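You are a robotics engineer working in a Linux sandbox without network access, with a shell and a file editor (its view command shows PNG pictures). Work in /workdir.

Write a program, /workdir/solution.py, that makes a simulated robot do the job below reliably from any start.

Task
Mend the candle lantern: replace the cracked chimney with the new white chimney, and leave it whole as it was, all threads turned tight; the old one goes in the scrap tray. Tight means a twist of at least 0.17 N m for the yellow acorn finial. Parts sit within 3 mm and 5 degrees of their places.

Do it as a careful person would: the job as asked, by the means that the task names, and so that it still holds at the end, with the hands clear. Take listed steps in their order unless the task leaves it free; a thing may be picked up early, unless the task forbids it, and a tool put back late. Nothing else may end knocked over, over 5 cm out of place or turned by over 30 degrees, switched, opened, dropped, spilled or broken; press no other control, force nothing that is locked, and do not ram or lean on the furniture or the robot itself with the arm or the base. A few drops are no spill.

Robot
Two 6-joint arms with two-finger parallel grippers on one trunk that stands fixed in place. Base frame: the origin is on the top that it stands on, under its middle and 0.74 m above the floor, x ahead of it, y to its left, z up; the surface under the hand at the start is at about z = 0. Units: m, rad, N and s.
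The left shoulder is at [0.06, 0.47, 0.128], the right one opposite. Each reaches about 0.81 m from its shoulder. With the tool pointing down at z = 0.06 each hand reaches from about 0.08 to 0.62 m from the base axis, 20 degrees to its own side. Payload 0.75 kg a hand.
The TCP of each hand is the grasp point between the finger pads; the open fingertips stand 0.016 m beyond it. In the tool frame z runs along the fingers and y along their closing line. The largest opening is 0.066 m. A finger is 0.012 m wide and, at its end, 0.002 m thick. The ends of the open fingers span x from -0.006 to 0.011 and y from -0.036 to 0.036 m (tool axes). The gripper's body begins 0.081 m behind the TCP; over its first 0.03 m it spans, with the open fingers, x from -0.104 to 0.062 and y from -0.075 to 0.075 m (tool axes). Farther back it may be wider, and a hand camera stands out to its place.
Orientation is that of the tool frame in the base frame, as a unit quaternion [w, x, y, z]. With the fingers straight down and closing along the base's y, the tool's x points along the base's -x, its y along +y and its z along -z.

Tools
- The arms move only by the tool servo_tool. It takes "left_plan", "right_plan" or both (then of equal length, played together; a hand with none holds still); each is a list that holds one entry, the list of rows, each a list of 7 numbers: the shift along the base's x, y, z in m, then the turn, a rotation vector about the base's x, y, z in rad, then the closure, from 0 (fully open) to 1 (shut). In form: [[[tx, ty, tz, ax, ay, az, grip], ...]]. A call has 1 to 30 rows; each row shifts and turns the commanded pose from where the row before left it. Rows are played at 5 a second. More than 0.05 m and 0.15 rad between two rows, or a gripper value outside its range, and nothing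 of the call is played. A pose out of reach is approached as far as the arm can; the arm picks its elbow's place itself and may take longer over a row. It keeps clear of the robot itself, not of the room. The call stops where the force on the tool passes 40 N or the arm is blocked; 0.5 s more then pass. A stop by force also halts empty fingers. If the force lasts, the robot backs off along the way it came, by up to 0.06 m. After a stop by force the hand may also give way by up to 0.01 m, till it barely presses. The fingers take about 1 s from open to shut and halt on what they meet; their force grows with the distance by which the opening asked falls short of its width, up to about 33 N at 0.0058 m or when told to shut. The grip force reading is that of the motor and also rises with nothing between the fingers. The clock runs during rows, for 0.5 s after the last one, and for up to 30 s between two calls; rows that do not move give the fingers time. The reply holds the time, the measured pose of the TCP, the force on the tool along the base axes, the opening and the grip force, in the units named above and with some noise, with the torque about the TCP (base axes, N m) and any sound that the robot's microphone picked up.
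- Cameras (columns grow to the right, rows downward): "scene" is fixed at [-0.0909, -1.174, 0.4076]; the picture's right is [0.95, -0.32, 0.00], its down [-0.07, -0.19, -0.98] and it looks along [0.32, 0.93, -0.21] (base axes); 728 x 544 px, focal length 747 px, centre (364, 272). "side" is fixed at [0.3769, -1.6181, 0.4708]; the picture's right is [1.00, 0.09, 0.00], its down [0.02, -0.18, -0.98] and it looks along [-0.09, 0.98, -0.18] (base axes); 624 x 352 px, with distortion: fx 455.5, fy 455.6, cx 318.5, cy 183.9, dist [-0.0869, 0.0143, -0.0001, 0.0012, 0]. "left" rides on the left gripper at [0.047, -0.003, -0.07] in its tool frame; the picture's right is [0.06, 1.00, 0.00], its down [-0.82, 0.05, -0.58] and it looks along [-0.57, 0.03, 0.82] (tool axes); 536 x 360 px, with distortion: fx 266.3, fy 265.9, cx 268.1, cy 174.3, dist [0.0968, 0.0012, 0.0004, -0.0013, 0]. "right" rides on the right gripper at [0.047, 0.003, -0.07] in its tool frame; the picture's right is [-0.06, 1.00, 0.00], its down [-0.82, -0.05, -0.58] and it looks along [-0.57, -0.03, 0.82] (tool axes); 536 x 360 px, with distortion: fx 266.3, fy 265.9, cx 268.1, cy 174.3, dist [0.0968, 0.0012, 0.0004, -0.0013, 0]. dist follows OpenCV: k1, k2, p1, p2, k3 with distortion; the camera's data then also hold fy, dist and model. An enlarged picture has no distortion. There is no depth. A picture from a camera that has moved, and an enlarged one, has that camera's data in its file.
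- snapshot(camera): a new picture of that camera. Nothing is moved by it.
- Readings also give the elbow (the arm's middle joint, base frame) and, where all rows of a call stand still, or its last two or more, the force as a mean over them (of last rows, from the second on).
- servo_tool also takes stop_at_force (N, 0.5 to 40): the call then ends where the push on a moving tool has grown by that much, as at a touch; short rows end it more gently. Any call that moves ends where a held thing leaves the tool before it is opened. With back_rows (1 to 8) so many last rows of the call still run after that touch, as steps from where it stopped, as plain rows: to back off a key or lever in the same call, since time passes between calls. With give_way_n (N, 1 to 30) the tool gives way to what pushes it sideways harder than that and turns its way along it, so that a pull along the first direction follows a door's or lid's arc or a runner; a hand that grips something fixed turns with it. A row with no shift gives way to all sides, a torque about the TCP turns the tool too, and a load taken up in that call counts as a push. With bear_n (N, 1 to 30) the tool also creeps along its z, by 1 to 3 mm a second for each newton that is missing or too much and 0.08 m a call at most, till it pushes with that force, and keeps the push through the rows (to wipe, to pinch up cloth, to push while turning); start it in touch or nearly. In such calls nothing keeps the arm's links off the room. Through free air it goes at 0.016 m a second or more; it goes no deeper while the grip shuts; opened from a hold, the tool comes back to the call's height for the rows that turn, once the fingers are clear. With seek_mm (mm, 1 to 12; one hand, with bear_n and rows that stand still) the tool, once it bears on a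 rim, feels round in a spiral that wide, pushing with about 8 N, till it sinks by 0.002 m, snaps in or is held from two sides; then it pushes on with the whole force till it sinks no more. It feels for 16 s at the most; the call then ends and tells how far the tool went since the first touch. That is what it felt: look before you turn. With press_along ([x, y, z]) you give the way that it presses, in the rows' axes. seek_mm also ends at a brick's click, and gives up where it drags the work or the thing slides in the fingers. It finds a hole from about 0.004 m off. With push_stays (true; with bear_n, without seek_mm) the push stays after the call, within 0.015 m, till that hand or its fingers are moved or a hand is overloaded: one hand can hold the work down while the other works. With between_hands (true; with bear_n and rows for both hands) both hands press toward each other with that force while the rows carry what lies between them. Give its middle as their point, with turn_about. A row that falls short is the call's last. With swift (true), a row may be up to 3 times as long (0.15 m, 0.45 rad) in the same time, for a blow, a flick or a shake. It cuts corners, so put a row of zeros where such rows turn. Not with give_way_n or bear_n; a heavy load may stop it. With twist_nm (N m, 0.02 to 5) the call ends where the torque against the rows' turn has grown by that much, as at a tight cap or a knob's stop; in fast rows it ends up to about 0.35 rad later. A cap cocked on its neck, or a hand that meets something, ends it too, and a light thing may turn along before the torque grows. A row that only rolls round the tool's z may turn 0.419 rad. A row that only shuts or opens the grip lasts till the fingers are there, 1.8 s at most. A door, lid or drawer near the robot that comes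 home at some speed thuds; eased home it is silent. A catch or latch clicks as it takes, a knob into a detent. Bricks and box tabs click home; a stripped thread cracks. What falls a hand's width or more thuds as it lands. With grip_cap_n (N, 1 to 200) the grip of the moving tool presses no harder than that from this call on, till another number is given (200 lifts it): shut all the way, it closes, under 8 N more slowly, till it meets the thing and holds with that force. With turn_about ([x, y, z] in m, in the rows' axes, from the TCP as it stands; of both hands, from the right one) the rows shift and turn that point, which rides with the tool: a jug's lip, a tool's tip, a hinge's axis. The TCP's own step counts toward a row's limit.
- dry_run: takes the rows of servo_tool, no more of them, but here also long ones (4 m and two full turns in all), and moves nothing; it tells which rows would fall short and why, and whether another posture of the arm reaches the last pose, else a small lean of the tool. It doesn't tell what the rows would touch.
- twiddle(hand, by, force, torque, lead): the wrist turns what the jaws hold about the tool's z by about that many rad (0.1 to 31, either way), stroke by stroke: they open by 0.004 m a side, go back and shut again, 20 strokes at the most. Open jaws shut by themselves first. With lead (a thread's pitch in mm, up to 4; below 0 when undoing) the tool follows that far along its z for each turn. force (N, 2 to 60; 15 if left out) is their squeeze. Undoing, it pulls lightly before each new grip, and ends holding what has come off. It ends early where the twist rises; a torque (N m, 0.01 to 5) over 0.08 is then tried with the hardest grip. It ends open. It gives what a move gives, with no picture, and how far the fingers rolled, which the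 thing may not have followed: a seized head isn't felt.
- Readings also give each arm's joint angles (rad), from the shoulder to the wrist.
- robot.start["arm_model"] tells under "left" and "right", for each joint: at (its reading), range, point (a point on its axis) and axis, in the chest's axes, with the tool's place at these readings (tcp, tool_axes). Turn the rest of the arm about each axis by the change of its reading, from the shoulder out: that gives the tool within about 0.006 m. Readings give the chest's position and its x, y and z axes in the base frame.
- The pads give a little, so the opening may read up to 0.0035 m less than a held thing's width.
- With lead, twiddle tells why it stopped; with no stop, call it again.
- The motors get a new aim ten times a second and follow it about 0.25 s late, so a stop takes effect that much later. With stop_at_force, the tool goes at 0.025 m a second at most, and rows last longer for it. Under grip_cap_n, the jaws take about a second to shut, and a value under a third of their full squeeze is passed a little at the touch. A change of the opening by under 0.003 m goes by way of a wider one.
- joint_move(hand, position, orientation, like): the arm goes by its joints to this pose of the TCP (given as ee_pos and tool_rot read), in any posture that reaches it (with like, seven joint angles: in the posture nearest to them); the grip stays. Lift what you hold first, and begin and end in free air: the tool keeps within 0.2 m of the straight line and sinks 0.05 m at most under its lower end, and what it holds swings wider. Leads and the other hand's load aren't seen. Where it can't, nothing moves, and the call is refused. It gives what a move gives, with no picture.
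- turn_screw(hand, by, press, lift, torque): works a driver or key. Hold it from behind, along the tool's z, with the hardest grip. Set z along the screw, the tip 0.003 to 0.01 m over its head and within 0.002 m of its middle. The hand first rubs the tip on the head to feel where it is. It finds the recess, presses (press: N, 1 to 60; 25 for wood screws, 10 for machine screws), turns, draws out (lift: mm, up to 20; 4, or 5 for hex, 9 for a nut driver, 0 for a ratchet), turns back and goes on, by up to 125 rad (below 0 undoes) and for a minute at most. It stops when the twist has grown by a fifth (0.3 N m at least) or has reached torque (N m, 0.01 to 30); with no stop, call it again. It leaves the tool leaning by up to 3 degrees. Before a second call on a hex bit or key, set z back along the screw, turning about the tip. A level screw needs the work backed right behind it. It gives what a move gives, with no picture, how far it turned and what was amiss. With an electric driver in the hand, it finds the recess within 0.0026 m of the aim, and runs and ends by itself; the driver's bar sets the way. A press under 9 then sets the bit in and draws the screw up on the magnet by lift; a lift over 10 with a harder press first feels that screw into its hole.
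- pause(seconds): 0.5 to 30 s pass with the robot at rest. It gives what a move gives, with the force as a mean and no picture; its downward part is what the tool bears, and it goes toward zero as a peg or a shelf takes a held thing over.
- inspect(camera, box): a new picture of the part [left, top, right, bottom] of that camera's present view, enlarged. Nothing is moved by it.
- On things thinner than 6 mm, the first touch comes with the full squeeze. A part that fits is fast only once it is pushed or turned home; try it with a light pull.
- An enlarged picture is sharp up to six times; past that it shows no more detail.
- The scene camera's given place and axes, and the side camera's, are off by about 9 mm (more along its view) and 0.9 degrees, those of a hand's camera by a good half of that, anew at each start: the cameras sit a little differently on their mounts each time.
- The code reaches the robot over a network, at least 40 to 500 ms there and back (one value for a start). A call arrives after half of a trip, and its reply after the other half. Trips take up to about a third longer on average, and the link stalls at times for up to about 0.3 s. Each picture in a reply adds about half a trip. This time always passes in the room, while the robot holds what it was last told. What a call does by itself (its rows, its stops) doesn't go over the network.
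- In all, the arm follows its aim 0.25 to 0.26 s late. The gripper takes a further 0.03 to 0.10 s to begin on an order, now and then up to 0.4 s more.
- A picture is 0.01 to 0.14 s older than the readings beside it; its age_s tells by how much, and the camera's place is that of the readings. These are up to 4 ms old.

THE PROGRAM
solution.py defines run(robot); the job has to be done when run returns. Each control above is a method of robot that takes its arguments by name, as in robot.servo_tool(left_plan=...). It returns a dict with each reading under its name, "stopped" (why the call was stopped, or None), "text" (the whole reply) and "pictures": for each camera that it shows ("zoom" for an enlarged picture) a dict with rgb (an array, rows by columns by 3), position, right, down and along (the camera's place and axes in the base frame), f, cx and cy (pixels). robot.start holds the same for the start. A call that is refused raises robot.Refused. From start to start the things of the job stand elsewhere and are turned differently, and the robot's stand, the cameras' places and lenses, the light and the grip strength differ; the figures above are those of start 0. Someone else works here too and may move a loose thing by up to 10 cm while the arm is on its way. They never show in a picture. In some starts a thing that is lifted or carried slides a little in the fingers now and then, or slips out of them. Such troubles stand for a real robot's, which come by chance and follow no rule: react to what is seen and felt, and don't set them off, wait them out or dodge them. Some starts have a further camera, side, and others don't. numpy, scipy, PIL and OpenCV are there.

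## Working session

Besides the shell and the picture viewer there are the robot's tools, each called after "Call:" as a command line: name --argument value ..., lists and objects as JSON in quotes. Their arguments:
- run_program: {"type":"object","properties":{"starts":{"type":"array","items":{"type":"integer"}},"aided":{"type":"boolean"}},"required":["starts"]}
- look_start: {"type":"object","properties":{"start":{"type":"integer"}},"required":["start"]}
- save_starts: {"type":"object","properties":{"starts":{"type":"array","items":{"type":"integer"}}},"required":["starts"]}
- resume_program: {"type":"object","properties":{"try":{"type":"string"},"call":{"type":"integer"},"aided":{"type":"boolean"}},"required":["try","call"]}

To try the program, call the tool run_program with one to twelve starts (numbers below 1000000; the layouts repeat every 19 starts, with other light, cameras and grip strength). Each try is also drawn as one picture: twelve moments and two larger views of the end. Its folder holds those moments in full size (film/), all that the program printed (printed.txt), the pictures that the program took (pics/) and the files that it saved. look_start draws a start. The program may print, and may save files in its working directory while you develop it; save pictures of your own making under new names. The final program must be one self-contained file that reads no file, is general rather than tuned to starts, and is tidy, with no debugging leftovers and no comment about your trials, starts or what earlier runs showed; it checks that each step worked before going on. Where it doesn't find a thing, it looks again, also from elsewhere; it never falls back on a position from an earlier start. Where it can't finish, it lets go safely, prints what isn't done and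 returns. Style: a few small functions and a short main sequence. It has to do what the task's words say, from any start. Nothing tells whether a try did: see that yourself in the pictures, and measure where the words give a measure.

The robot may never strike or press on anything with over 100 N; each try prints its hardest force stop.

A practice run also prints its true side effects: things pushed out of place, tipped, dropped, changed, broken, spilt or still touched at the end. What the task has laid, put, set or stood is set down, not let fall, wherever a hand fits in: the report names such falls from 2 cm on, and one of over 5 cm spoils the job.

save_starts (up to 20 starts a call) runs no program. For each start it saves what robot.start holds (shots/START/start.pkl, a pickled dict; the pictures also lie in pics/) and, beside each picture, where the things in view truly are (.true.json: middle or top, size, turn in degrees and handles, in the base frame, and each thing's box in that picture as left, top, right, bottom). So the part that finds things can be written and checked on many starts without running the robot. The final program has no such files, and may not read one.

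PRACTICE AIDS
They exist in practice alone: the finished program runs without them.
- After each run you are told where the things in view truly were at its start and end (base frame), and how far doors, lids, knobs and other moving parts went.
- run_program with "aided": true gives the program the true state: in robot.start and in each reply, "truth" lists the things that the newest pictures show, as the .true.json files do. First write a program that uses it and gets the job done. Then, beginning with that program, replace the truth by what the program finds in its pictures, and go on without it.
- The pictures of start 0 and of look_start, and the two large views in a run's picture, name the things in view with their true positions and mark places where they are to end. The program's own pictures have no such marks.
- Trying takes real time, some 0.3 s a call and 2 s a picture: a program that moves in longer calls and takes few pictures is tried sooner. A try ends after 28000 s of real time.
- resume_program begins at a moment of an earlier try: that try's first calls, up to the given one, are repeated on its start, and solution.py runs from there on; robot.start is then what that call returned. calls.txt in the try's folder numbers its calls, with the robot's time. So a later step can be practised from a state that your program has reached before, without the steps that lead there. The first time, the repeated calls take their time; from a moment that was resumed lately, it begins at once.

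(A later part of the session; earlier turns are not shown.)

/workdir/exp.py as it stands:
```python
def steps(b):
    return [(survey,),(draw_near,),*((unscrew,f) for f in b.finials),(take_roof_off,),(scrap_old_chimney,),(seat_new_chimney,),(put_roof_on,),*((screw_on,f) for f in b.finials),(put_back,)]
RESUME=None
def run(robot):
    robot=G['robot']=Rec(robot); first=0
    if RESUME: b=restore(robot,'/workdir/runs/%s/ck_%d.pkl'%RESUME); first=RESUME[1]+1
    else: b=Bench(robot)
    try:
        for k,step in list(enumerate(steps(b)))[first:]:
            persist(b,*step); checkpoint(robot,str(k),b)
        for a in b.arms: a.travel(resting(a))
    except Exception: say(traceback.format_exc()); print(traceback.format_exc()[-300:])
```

```bash
cd /workdir && ls && wc -l core.py job.py dev.py exp.py && cat core.py
```

```text
base.py
cal.pkl
core.py
core_v1.py
core_v2.py
core_v3.py
core_v4.py
dev.py
exp.py
exp_main.py
exp_settle.py
exp_threads.py
job.py
job_v2.py
job_v3.py
job_v4.py
kin.py
lg.sh
mk.sh
mont.py
off.py
pics
plot.py
prof.py
r.py
runs
shots
solution.py
start0
t1.py
t10.py
t11.py
t12.py
t13.py
t14.py
t15.py
t16.py
t17.py
t18.py
t19.py
t2.py
t20.py
t21.py
t22.py
t23.py
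t24.py
t25.py
t26.py
t27.py
t28.py
t29.py
t3.py
t30.py
t31.py
t32.py
t33.py
t34.py
t35.py
t36.py
t4.py
t5.py
t6.py
t7.py
t8.py
t9.py
tl.py
v
vis.py
  616 core.py
  650 job.py
  103 dev.py
   12 exp.py
 1381 total
import copy
import warnings
from contextlib import suppress
from dataclasses import dataclass

import cv2
import numpy as np
from numpy.linalg import inv, norm
from scipy import ndimage
from scipy.optimize import least_squares
from scipy.spatial import ConvexHull
from scipy.spatial.transform import Rotation


class Trouble(Exception):
    """A step did not work."""


# ---------------------------------------------------------------- geometry

def frame(shift=(0, 0, 0), turn=(0, 0, 0)):
    pose = np.eye(4)
    pose[:3, :3] = Rotation.from_rotvec(turn).as_matrix()
    pose[:3, 3] = shift
    return pose


def from_axes(place, axes):
    return frame(place, Rotation.from_matrix(np.transpose(axes)).as_rotvec())


def apply(pose, points):
    return np.asarray(points) @ pose[:3, :3].T + pose[:3, 3]


def turn_of(pose):
    return Rotation.from_matrix(pose[:3, :3]).as_rotvec()


def twist(pose):
    return np.r_[pose[:3, 3], turn_of(pose)]


def gap(goal, pose):
    """Shift and turn, in the base's axes, from one pose to another."""
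    return np.r_[goal[:3, 3] - pose[:3, 3], turn_of(goal @ inv(pose))]


def raised(pose, by):
    return frame([0, 0, by]) @ pose


def heading(vector):
    return np.arctan2(vector[1], vector[0])


def unit(angle):
    return np.array([np.cos(angle), np.sin(angle), 0.0])


def wrap(angle):
    return (angle + np.pi) % (2 * np.pi) - np.pi


def upright(place, yaw=0.0):
    return frame(place, [0, 0, yaw])


def downward(place, yaw, lean=0.0):
    """Tool pose with the fingers down, the camera facing along yaw and the tips leaning that way."""
    return upright(place, yaw) @ frame(turn=[0, np.pi - lean, 0])


# ---------------------------------------------------------------- shapes

class Solid:
    """A convex piece of a thing; colour names the picture channel in which it stands out."""

    def __init__(self, points, colour=None, weight=1.0):
        hull = ConvexHull(points)
        self.points = points[hull.vertices]
        self.planes = np.unique(hull.equations.round(6), axis=0)
        self.colour, self.weight = colour, weight

    def hides(self, eye, points):
        height = self.planes[:, :3] @ eye + self.planes[:, 3] + 2e-4
        slope = (points - eye) @ self.planes[:, :3].T
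        cut = -height / np.where(abs(slope) < 1e-12, 1e-12, slope)
        enter = np.where(slope < 0, cut, 0).max(1)
        leave = np.where(slope >= 0, cut, 1).min(1)
        return np.maximum(enter, 0) < np.minimum(leave, 1)


def lathe(profile, colour=None, at=(0, 0, 0), sides=48, weight=1.0):
    """A turned piece from its (radius, height) pairs in mm."""
    angles = np.arange(sides) * 2 * np.pi / sides
    rings = [np.c_[r * np.cos(angles), r * np.sin(angles), np.full(sides, z)] for r, z in profile]
    return Solid(np.vstack(rings) / 1000 + at, colour, weight)


def shifted(model, by):
    return [Solid(solid.points + by, solid.colour, solid.weight) for solid in model]


def post_shape(at):
    return [lathe([(6, 44), (8.5, 68), (5.5, 138)], 'dark', at, 16), lathe([(9, 138), (9, 150)], 'dark', at, 24),
            lathe([(4, 150), (4, 168), (3, 169)], 'light', at, 24)]


def ring_shape():
    round_ring, round_wire = np.meshgrid(np.arange(20) * np.pi / 10, np.arange(12) * np.pi / 6)
    radius = 17 + 3 * np.cos(round_wire)
    points = [radius * np.cos(round_ring), 3 * np.sin(round_wire), 58 + radius * np.sin(round_ring)]
    return Solid(np.reshape(points, (3, -1)).T / 1000, 'copper', 0.5)


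def rim_shape():
    angles = np.arange(16) // 4 * np.pi / 2 + np.arange(16) % 4 * np.pi / 6
    corners = np.repeat([[51, 71], [-51, 71], [-51, -71], [51, -71]], 4, 0) + 6 * np.c_[np.cos(angles), np.sin(angles)]
    return Solid(np.array([[*corner, z] for corner in corners for z in (29.9, 30)]) / 1000, 'dark')


def finger_shapes(width, margin=0.0):
    """Both fingers in the tool frame; with a margin they are padded and include the knuckles."""
    corners = np.array([[9.3, 0, 14.6], [9.3, 2, 14.6], [-0.6, 0, 14.6], [-0.6, 2, 14.6],
                        [22.8, 6.27, -52], [22.8, 30.9, -52], [-24.6, 6.27, -52], [-24.6, 30.9, -52]])
    pieces = [corners / 1000]
    if margin:
        steps = np.vstack([np.eye(3), -np.eye(3)]) * margin
        pieces = [(pieces[0][:, None] + steps).reshape(-1, 3),
                  np.array([[x, y, z] for x, z in ((19, -36), (30, -49), (36, -62), (0, -62))
                            for y in (4, 40)]) / 1000]
    return [Solid((piece + [0, width / 2, 0]) * [1, side, 1], 'dark')
            for piece in pieces for side in (1, -1)]


def around(radius, degrees, height):
    return radius * unit(np.radians(degrees)) + [0, 0, height]


POSTS = [around(0.062, angle, 0) for angle in (90, 210, 330)]
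ROOF_SEAT, ROOF_TOP, CHIMNEY_SEAT = (np.array([0, 0, height]) for height in (0.150, 0.160, 0.024))
FINIAL = [lathe([(11.5, 1.2), (12.35, 2), (12.35, 17.5), (8.9, 25.5), (2, 30.8)], 'yellow', sides=24)]
ROOF = [lathe([(78, 0), (78, 10)], 'dark', sides=96), lathe([(27, 10), (25, 18), (7, 38)], 'copper'), ring_shape()]
STUD = [lathe([(4, 0), (4, 7)], 'light', sides=24), lathe([(2.9, 9), (2.9, 9.01)], 'copper', sides=24)]
HOLES = [lathe([(5, 10.3), (5, 10.4)], 'dark', post, 24) for post in POSTS]
STAND = [lathe([(82, 0), (82, 14), (74, 24)], 'dark', sides=96), lathe([(33.5, 24), (33.5, 33)], 'copper'),
         lathe([(11, 38), (11, 76)], 'yellow'), *(solid for post in POSTS for solid in post_shape(post))]
SLEEVE = [lathe([(30, 0), (30, 124)])]
CHIMNEY = [lathe([(28, 0), (28, 124)], 'light'), lathe([(24.6, 124.3), (24.6, 124.4)], 'dark')]
TRAY = [rim_shape()]

WHOLE_PROBES = ([('yellow', around(62, a, 176), around(55, a + 60, 160)) for a in (90, 210, 330)] * 2
                + [('copper', around(0, 0, 172), around(55, a, 160)) for a in (30, 150, 270)])
CHIMNEY_PROBES = ([('light', around(24, a, z), around(36, a, z)) for a in (90, 270) for z in (30, 60, 90)]
                  + [('light', around(28, a, 112), around(8, a, 124)) for a in (135, 180, 225)]
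                  + [('light', around(28, 180, 12), around(38, 180, 0))])
FINIAL_PROBES = [('yellow', around(6, a, 15), around(26, a, 15)) for a in range(0, 360, 60)]
ROOF_PROBES = ([('copper', around(10, a, 22), around(50, a, 10)) for a in (90, 180, 270)]
               + [('dark', around(68, a, 10), around(92, a, 5)) for a in range(0, 360, 60)])
STAND_PROBES = [('dark', around(66, a, 24), around(96, a, 0)) for a in range(60, 301, 30)]


# ---------------------------------------------------------------- pictures

MIX = {'dark': [-1 / 3] * 3, 'light': [1 / 3] * 3, 'yellow': [0.5, 0.5, -1], 'copper': [1, -0.5, -0.5]}
CONTRAST = {'dark': 0.4, 'light': 0.3, 'yellow': 0.8, 'copper': 0.35}


class Picture:
    def __init__(self, data):
        self.rgb = data['rgb'].astype(np.float32)
        self.focal = np.array([data['f'], data.get('fy', data['f'])])
        self.centre = np.array([data['cx'], data['cy']]) - 0.5
        self.dist = np.array(data.get('dist', np.zeros(5)), float)
        self.pose = from_axes(data['position'], [data['right'], data['down'], data['along']])
        self.blockers = []

    def channel(self, colour, rgb=None):
        return (self.rgb if rgb is None else rgb) @ np.float32(MIX[colour])

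    def project(self, points):
        """Pixels of points given in the base frame."""
        local = (points - self.pose[:3, 3]) @ self.pose[:3, :3]
        depth = np.maximum(local[..., 2], 1e-3)
        x, y = local[..., 0] / depth, local[..., 1] / depth
        k1, k2, p1, p2, k3 = self.dist
        r2 = np.minimum(x * x + y * y, 2.5)
        k = 1 + r2 * (k1 + r2 * (k2 + r2 * k3))
        bent = [x * k + 2 * p1 * x * y + p2 * (r2 + 2 * x * x), y * k + p1 * (r2 + 2 * y * y) + 2 * p2 * x * y]
        return np.stack(bent, -1) * self.focal + self.centre

    def inside(self, pixels, margin=3):
        return ((pixels >= margin) & (pixels < np.array(self.rgb.shape[1::-1]) - margin)).all(-1)

    def logs(self, blockers=()):
        """Logarithms of the colours; not a number where the hand, its load or a blocker is seen."""
        mask = np.zeros(self.rgb.shape[:2], np.uint8)
        for solid, pose in [*self.blockers, *blockers]:
            pixels = outline(self, solid, pose)[1]
            if len(pixels):
                cv2.fillPoly(mask, [pixels.clip(-3000, 3000).round().astype(np.int32)], 1)
        return np.where(mask[..., None], np.nan, np.log(cv2.GaussianBlur(self.rgb, (0, 0), 1) + 10))

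    def sample(self, pixels):
        return cv2.remap(self.rgb, pixels.astype(np.float32), None, cv2.INTER_LINEAR,
                         borderMode=cv2.BORDER_REPLICATE)


def outline(picture, solid, pose):
    """Evenly spaced points of a solid's outline: its own coordinates, pixels and outward normals."""
    local = apply(inv(picture.pose) @ pose, solid.points)
    if local[:, 2].min() < 0.003:
        return np.zeros((0, 3)), np.zeros((0, 2)), np.zeros((0, 2))
    flat = local[:, :2] / local[:, 2:] * picture.focal
    hull = cv2.convexHull(flat.astype(np.float32), returnPoints=False)[:, 0]
    hull = np.r_[hull, hull[0]]
    run = np.r_[0, np.cumsum(norm(np.diff(flat[hull], axis=0), axis=1))]
    count = int(np.clip(run[-1] / 4, 12, 400))
    stops = (np.arange(count) + 0.5) * run[-1] / count
    side = np.searchsorted(run, stops) - 1
    share = ((stops - run[side]) / (run[side + 1] - run[side]))[:, None]
    first, last = hull[side], hull[side + 1]
    share = share / local[last, 2:] / (share / local[last, 2:] + (1 - share) / local[first, 2:])
    along = solid.points[last] - solid.points[first]
    points = solid.points[first] + share * along
    pixels = picture.project(apply(pose, points))
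    tangent = picture.project(apply(pose, points + 1e-3 * along)) - pixels
    return points, pixels, tangent[:, ::-1] * [1, -1] / (norm(tangent, axis=1)[:, None] + 1e-15)


def visible_outline(picture, model, pose, blockers=()):
    """The outlines of a model's coloured solids, as far as nothing known hides them."""
    others = [(solid, pose) for solid in model] + list(blockers) + picture.blockers
    for solid in model:
        if solid.colour:
            points, pixels, normals = outline(picture, solid, pose)
            seen = picture.inside(pixels)
            for other, its_pose in others:
                if (other is not solid or its_pose is not pose) and seen.any():
                    back = inv(its_pose)
                    seen[seen] = ~other.hides(apply(back, picture.pose[:3, 3]), apply(back @ pose, points[seen]))
            if seen.any():
                yield solid, points[seen], pixels[seen], normals[seen]


def nearest_edges(picture, colour, pixels, normals, reach):
    """For each outline point, how far along its normal the best edge lies, and how strong it is."""
    steps = np.arange(-reach - 2, reach + 2.01, 0.5)
    lines = pixels[:, None] + normals[:, None] * steps[:, None]
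    aside = normals[:, None, ::-1] * [1, -1]
    values = picture.channel(colour, sum(picture.sample(lines + aside * k) for k in (-1, 0, 1)) / 3)
    fall, steps = values[:, :-4] - values[:, 4:], steps[2:-2]
    before, peak, after = fall[:, :-2], fall[:, 1:-1], fall[:, 2:]
    merit = peak * (peak >= before) * (peak > after) * np.exp(-0.5 * (steps[1:-1] / reach) ** 2)
    best = np.arange(len(pixels)), merit.argmax(1)
    bend = np.minimum(before[best] - 2 * peak[best] + after[best], -1e-6)
    found = merit[best] > 3
    offset = steps[1:-1][best[1]] + 0.25 * (before[best] - after[best]) / bend
    return np.where(found, offset, 0), np.where(found, peak[best], 0)


def fit(picture, model, prior, spread, reach=12, blockers=(), start=None):
    """Pull a model onto the picture's edges. Gives its pose and the share of its outline that matches."""
    pose = prior if start is None else start
    stiffness = np.diag(1 / np.square(spread))
    nudges = [frame(step[:3], step[3:]) for step in np.eye(6) * 1e-6]
    for reach in [r for r in (40, 28, 18, 12, 8, 5, 3, 2, 2) if r <= reach]:
        matches = []
        for solid, points, pixels, normals in visible_outline(picture, model, pose, blockers):
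            offset, strength = nearest_edges(picture, solid.colour, pixels, normals, reach)
            matches.append((points, pixels, normals, offset, np.minimum(strength / 15, 1) * solid.weight))
        if sum(len(match[0]) for match in matches) < 10:
            return pose, 0.0
        points, pixels, normals, offsets, weights = map(np.concatenate, zip(*matches))
        slopes = np.array([((picture.project(apply(pose @ nudge, points)) - pixels) * normals).sum(1)
                           for nudge in nudges]) / 1e-6
        misses = offsets
        for _ in range(4):
            trust = weights / (1 + (4 * misses / reach) ** 2) ** 2 / (reach / 2) ** 2
            step = np.linalg.solve((slopes * trust) @ slopes.T + stiffness,
                                   slopes @ (trust * offsets) - stiffness @ twist(inv(prior) @ pose))
            misses = offsets - step @ slopes
        pose = pose @ frame(step[:3], step[3:])
    return pose, np.mean((weights > 0) & (abs(misses) < 1))


def likely_poses(picture, probes, places, turns=None, count=3):
    """The few standing poses, out of these places, at which the probes answer best.

    A probe is a colour, a point of that colour and a point beside it (mm). The probes are tried
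    at each of the turns, or else turned to face the camera."""
    places = places[picture.inside(picture.project(places + probes[0][1] / 1000), -40)]
    if not len(places):
        return []
    away = heading((places - picture.pose[:3, 3]).T)
    yaws = away[None] if turns is None else turns[:, None] + 0 * away
    logs = picture.logs()
    scores = np.zeros(yaws.shape)
    for colour, *pair in probes:
        shade = picture.channel(colour, logs)
        values = []
        for x, y, z in np.array(pair) / 1000:
            turned = (x + 1j * y) * np.exp(1j * yaws)
            pixels = picture.project(places + np.stack([turned.real, turned.imag, z + 0 * yaws], -1))
            values.append(cv2.remap(shade, pixels.astype(np.float32), None, cv2.INTER_NEAREST, borderValue=np.nan))
        scores += np.nan_to_num(np.clip((values[0] - values[1]) / CONTRAST[colour], -1, 1)) / len(probes)
    found = []
    while len(found) < count and scores.max() > 0.35:
        turn, best = np.unravel_index(scores.argmax(), scores.shape)
        found.append(upright(places[best], yaws[turn, best]))
        scores[:, norm(places - places[best], axis=1) < 0.02] = 0
    return found


# ---------------------------------------------------------------- the table from above

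CELL = 0.004
CELLS = np.stack(np.meshgrid(np.arange(-0.04, 0.66, CELL), np.arange(-0.58, 0.58, CELL), 0, indexing='ij'), -1)[:, :, 0]


def top_view(pictures, blockers):
    """For each cell, how much lighter and how much more coloured than the bare table it looks."""
    layers = []
    for picture in pictures:
        pixels = picture.project(CELLS + [0, 0, 0.02]).astype(np.float32)
        layer = cv2.remap(picture.logs(blockers), pixels, None, cv2.INTER_NEAREST, borderValue=[np.nan] * 3)
        layer[norm((CELLS - picture.pose[:3, 3])[..., :2], axis=-1) > 0.5] = np.nan
        layers.append(layer)
    layers = np.array(layers)
    with warnings.catch_warnings():
        warnings.simplefilter('ignore')
        for _ in range(3):
            layers -= np.nanmedian(layers - np.nanmedian(layers, 0), (1, 2), keepdims=True)
        merged = np.nanmedian(layers, 0)
    merged -= np.nanmedian(merged, (0, 1))
    return merged.mean(-1), np.ptp(merged, axis=-1)


def free_room(light, colour):
    """For each cell, how far the bare table is seen to extend round it."""
    plain = ndimage.median_filter((light > -0.4) & (light < 0.42) & (colour < 0.12), 3)
    even = ndimage.morphological_gradient(ndimage.median_filter(np.nan_to_num(light), 3), 3) < 0.25
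    return ndimage.distance_transform_edt(np.pad(plain & even, 1))[1:-1, 1:-1] * CELL


def tray_pose(light, colour, wanted):
    """Pose of the best grey rectangle with dark walls among the wanted cells, if there is one."""
    def mean(values, mask):
        total, seen = (cv2.filter2D(np.float32(image), -1, np.float32(mask / mask.sum()), borderType=0)
                       for image in (np.nan_to_num(values), np.isfinite(light)))
        return total / np.maximum(seen, 0.7)
    shade = np.clip(-light / 0.5, 0, 1) * (colour < 0.25)
    floor = (colour < 0.25) & (light > -0.8) & (light < 0)
    steps, yaws, scores = np.arange(-34, 35) * CELL, np.radians(np.arange(0, 180, 6)), []
    for yaw in yaws:
        local = (steps[:, None] + 1j * steps) * np.exp(-1j * yaw)
        beyond = np.maximum(abs(local.real) - 0.060, abs(local.imag) - 0.080)
        walls = mean(shade, abs(beyond + 0.005) < 0.007) - mean(shade, abs(beyond - 0.020) < 0.008)
        scores.append(walls * mean(floor, beyond < -0.022) * wanted)
    turn, row, column = np.unravel_index(np.argmax(scores), np.shape(scores))
    return upright(CELLS[row, column], yaws[turn]) if np.max(scores) > 0.4 else None


# ---------------------------------------------------------------- arms

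JOINTS = [0, 1, 3, 4, 5, 6]
OFFSET_SPREAD = np.array([0.02, 0.005, 0.008, 0.04, 0.04, 0.04])
LAG = np.array([0.002, 0.010, 0.006, 0.002, 0.003, 0.003])     # half of each joint's dead band
MOST_DROOP = np.array([0.02, 0.09, 0.06, 0.03, 0.05, 0.03])
MARGINS = np.array([[0, 0], [0, 0], [0.29, 0], [0, 0], [0, -0.04], [0.02, -0.02]])     # kept from the joints' ends
WIDEST = 0.066
WRIST, REACH = 0.2, 0.595       # from the grasp point to the wrist, and at most from there to the shoulder
CRUISE = 0.265                  # height at which the empty hand clears everything


class Arm:
    """One arm, with the joint offsets and camera mount that turn its readings into true poses."""

    def __init__(self, robot, name):
        self.robot, self.name, self.state = robot, name, robot.start
        model = robot.start['arm_model'][name]
        chest = from_axes(robot.start['chest position'], robot.start['chest axes'])
        self.home_angles = np.array(model['at'])[JOINTS]
        self.limits = np.array(model['range'])[JOINTS] + MARGINS
        self.pivots = apply(chest, np.array(model['point'])[JOINTS])
        self.axes = np.array(model['axis'])[JOINTS] @ chest[:3, :3].T
        self.home_tool = chest @ from_axes(model['tcp'], model['tool_axes'])
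        self.shoulder = self.pivots[1]
        self.mount = inv(self.home_tool) @ Picture(robot.start['pictures'][name]).pose
        self.offsets, self.droop, self.closure = np.zeros(6), np.zeros(6), 0.0
        self.aim = self.angles()
        self.sense = np.sign(self.axes[5] @ self.home_tool[:3, 2])
        self.load, self.grip = None, np.eye(4)

    def chain(self, angles):
        """Tool pose and Jacobian at these joint angles."""
        pose, pivots, axes = np.eye(4), [], []
        for pivot, axis, angle in zip(self.pivots, self.axes, angles - self.home_angles):
            pivots.append(apply(pose, pivot))
            axes.append(pose[:3, :3] @ axis)
            pose = pose @ frame(pivot, axis * angle) @ frame(-pivot)
        pose = pose @ self.home_tool
        return pose, np.c_[np.cross(axes, pose[:3, 3] - pivots), axes].T

    def solve(self, goal, angles):
        for _ in range(40):
            pose, jacobian = self.chain(angles)
            error = gap(goal, pose)
            if abs(error).max() < 1e-5:
                break
            step = np.linalg.solve(jacobian.T @ jacobian + 1e-5 * np.eye(6), jacobian.T @ error)
            angles = angles + step / max(1, abs(step).max() / 0.4)
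        return angles

    def reading(self, key):
        return np.array(self.state[f'{self.name}_{key}'])

    def angles(self):
        """The joint readings, refined by the finer reading of the tool's place."""
        coarse = self.reading('joint angles')[JOINTS]
        pose, jacobian = self.chain(coarse)
        slopes = jacobian[:3]
        return coarse + slopes.T @ np.linalg.solve(slopes @ slopes.T + 0.002 * np.eye(3),
                                                   self.reading('ee_pos') - pose[:3, 3])

    def tool(self):
        return self.chain(self.angles() + self.offsets)[0]

    def support(self):
        """The upward force on the hand, as the shoulder's motor feels it."""
        lever = self.chain(self.angles())[1][:, 1]
        return lever @ np.r_[self.reading('contact_force'), self.reading('wrist_torque')] / lever[2]

    def call(self, control, **arguments):
        try:
            self.state = getattr(self.robot, control)(**arguments)
        except self.robot.Refused as refusal:
            raise Trouble(f'the {self.name} arm refused a move: {refusal}')
        return self.state

    def play(self, path, **options):
        """Lead the commanded joint angles along a path. True if it ended on the twist asked for."""
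        for first in range(0, len(path), 30):
            part = np.clip(path[first:first + 30], *self.limits.T)
            poses = [self.chain(angles)[0] for angles in [self.aim, *part]]
            rows = [[*map(float, gap(new, old)), self.closure] for old, new in zip(poses, poses[1:])]
            reply = self.call('servo_tool', **{self.name + '_plan': [rows]}, **options)
            stopped = reply['stopped'] or ('out of reach' in reply['text'] and 'out of reach')
            self.aim = part[-1]
            if stopped:
                self.restart(self.angles() + self.droop)
            if self.load and (self.reading('grip_width') < self.load.width - 0.004 or self.reading('grip_force') < 3):
                lost = self.let_go()
                raise Trouble(f'the {lost.name} slipped from the {self.name} hand')
            if stopped and 'torque grew' not in stopped:
                raise Trouble(f'the {self.name} arm did not get through a move: {stopped}')
            if stopped:
                return True
        return False

    def restart(self, angles):
        """Go to these angles by the joints; the commanded pose is known exactly from then on."""
        self.aim = np.clip(angles, *self.limits.T)
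        goal = self.chain(self.aim)[0]
        self.call('joint_move', hand=self.name, position=goal[:3, 3].tolist(),
                  orientation=np.roll(Rotation.from_rotvec(turn_of(goal)).as_quat(), 1).tolist(),
                  like=np.insert(self.aim, 2, 0).tolist())

    def posture(self, goal):
        """True joint angles for a tool pose, with the elbow up and the wrist unwound."""
        away = self.bearing(goal[:3, 3])
        seed = [self.sense * away, 0.2, 1.0, 0, 1.7, self.sense * wrap(away - heading(-goal[:, 0]))]
        angles = self.solve(goal, np.array(seed))
        angles[5] = wrap(angles[5])
        return angles

    def distance(self, place):
        return norm((place - self.shoulder)[..., :2], axis=-1)

    def bearing(self, place):
        return heading(place - self.shoulder)

    def reaches(self, goal):
        return (norm(apply(goal, [0, 0, -WRIST]) - self.shoulder) <= REACH
                and self.posture(goal)[4] < self.limits[4, 1] - 0.11)

    def eased(self, pose):
        """Tool pose that brings the load, or the empty hand, there: leaning outward as far as reach needs."""
        place = pose[:3, 3]
        for lean in np.radians(np.arange(50)):
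            goal = frame(place, lean * unit(self.bearing(place) - np.pi / 2)) @ frame(-place) @ pose @ inv(self.grip)
            if self.reaches(goal):
                return goal
        raise Trouble(f'a place is out of the {self.name} arm\'s reach')

    def held(self):
        return self.tool() @ self.grip

    def turned(self, place, facing):
        """Upright pose of the load at a place, with the hand facing that way."""
        return upright(place, facing - heading(-inv(self.grip)[:, 0]))

    def move(self, goal, pace=0.03, free=True):
        """One straight move towards a true pose, with each joint's dead band taken up first.

        What a move through free air falls short by is learnt as the joints' droop."""
        target = self.posture(goal) - self.offsets
        wanted = target - self.angles()
        taut = self.angles() + self.droop + np.clip(wanted / 0.002, -1, 1) * LAG
        start, end = self.chain(taut)[0][:3, 3], self.chain(taut + wanted)[0][:3, 3]
        count = int(max(norm(end - start) / pace, abs(wanted).sum() / 0.13)) + 1
        path = list(np.linspace(taut, taut + wanted, count + 1))
        if norm(end - start) > 0.06:
            path = [self.solve(frame(place, turn_of(self.chain(angles)[0])), angles)
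                    for place, angles in zip(np.linspace(start, end, count + 1), path)]
        self.play(path + path[-1:] * (2 if count == 1 else 4))
        if free:
            gain = 1 if abs(wanted).max() > 0.1 else 0.6
            self.droop = np.clip(self.droop + gain * (target - self.angles()), -MOST_DROOP, MOST_DROOP)

    def relax(self):
        """Stop pushing on whatever the hand touches."""
        self.play([self.angles() + self.droop] * 2)

    def roll(self, by, rise=0.0, pace=0.4, **options):
        """Turn the last joint alone, while the hand rises evenly."""
        end = self.solve(raised(self.chain(self.aim)[0], rise), self.aim) + [0, 0, 0, 0, 0, self.sense * by]
        return self.play(list(np.linspace(self.aim, end, int(abs(by) / pace) + 2)[1:]), **options)

    def settle(self, goal, within=0.0007, tries=6):
        for _ in range(tries):
            error = gap(goal, self.tool())
            if norm(error[:2]) < within and abs(error[2]) < 2 * within and norm(error[3:]) < 0.012:
                return True
            self.move(goal)
        return False

    def rise(self, height):
        """Go straight up till the load, or the empty hand, is at that height."""
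        start = self.held()
        climb = height - start[2, 3]
        for by in np.linspace(0, climb, int(climb / 0.07) + 2)[1:] if climb > 0.008 else []:
            self.move(self.eased(raised(start, by)))

    def travel(self, pose):
        """Go up and across till the load, or the empty hand, is high above that pose."""
        height = max(self.load.cruise if self.load else CRUISE, pose[2, 3])
        goal = self.eased(raised(pose, height - pose[2, 3]))
        error = gap(goal, self.tool())
        if norm(error[:3]) > 0.01 or norm(error[3:]) > 0.05:
            self.rise(height)
            self.move(goal)
            self.restart(self.aim)

    def let_go(self):
        thing = self.load
        thing.pose, self.load, self.grip = self.held(), None, np.eye(4)
        self.relax()
        self.set_opening(thing.opening)
        return thing

    def open_wide(self):
        if self.closure:
            self.set_opening(WIDEST)

    def set_opening(self, width):
        self.closure = float(np.clip(1 - width / WIDEST, 0, 1))
        self.play([self.aim])
        return float(self.reading('grip_width'))

    def look(self, box=None):
        reply = self.robot.inspect(camera=self.name, box=box) if box else self.robot.snapshot(camera=self.name)
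        picture = Picture(next(iter(reply['pictures'].values())))
        picture.angles, picture.opening = self.angles(), self.reading('grip_width')
        self.place_camera(picture)
        if self.load:
            picture.blockers += [(solid, self.held()) for solid in self.load.model]
        return picture

    def place_camera(self, picture):
        tool = self.chain(picture.angles + self.offsets)[0]
        picture.pose = tool @ self.mount
        picture.blockers = [(solid, tool) for solid in finger_shapes(picture.opening, 0.0015)]

    def find_mount(self, pictures):
        """Where the camera sits on the hand, from the outline of the open fingers."""
        merged = copy.copy(pictures[0])
        brightest = np.max([picture.rgb for picture in pictures], 0)
        merged.rgb = np.maximum(brightest, 0.5 * np.percentile(brightest, 75)).astype(np.float32)
        merged.pose, merged.blockers = np.eye(4), []
        fingers, prior = finger_shapes(self.reading('grip_width')), inv(self.mount)
        fits = [fit(merged, fingers, prior, [0.01] * 6, 28, start=frame([0, 0, shift]) @ prior)
                for shift in (0, -0.008, 0.008, -0.016, 0.016)]
        pose, quality = max(fits, key=lambda found: found[1])
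        self.mount = inv(pose)
        return quality


def find_offsets(arms, sightings, lantern):
    """Both arms' joint offsets from sightings (arm, joint angles, pose in the camera) of the lantern.

    Gives the lantern's pose and the worst miss, in units of a sighting's usual error."""
    def misses(values):
        offsets = dict(zip(arms, values[3:].reshape(-1, 6)))
        roof = upright([*values[:2], 0], values[2]) @ frame(ROOF_TOP)
        rows = [offset / OFFSET_SPREAD for offset in offsets.values()]
        for arm, angles, seen in sightings:
            pose = arm.chain(angles + offsets[arm])[0] @ arm.mount @ seen
            rows.append(gap(pose @ frame(ROOF_TOP), roof) / ([0.0006] * 3 + [0.005] * 3))
        return np.concatenate(rows)
    first = np.r_[lantern[:2, 3], heading(lantern[:, 0]), np.zeros(6 * len(arms))]
    result = least_squares(misses, first, x_scale=0.01, loss='soft_l1')
    for arm, offset in zip(arms, result.x[3:].reshape(-1, 6)):
        arm.offsets = offset
    return upright([*result.x[:2], 0], result.x[2]), abs(result.fun).max()
```

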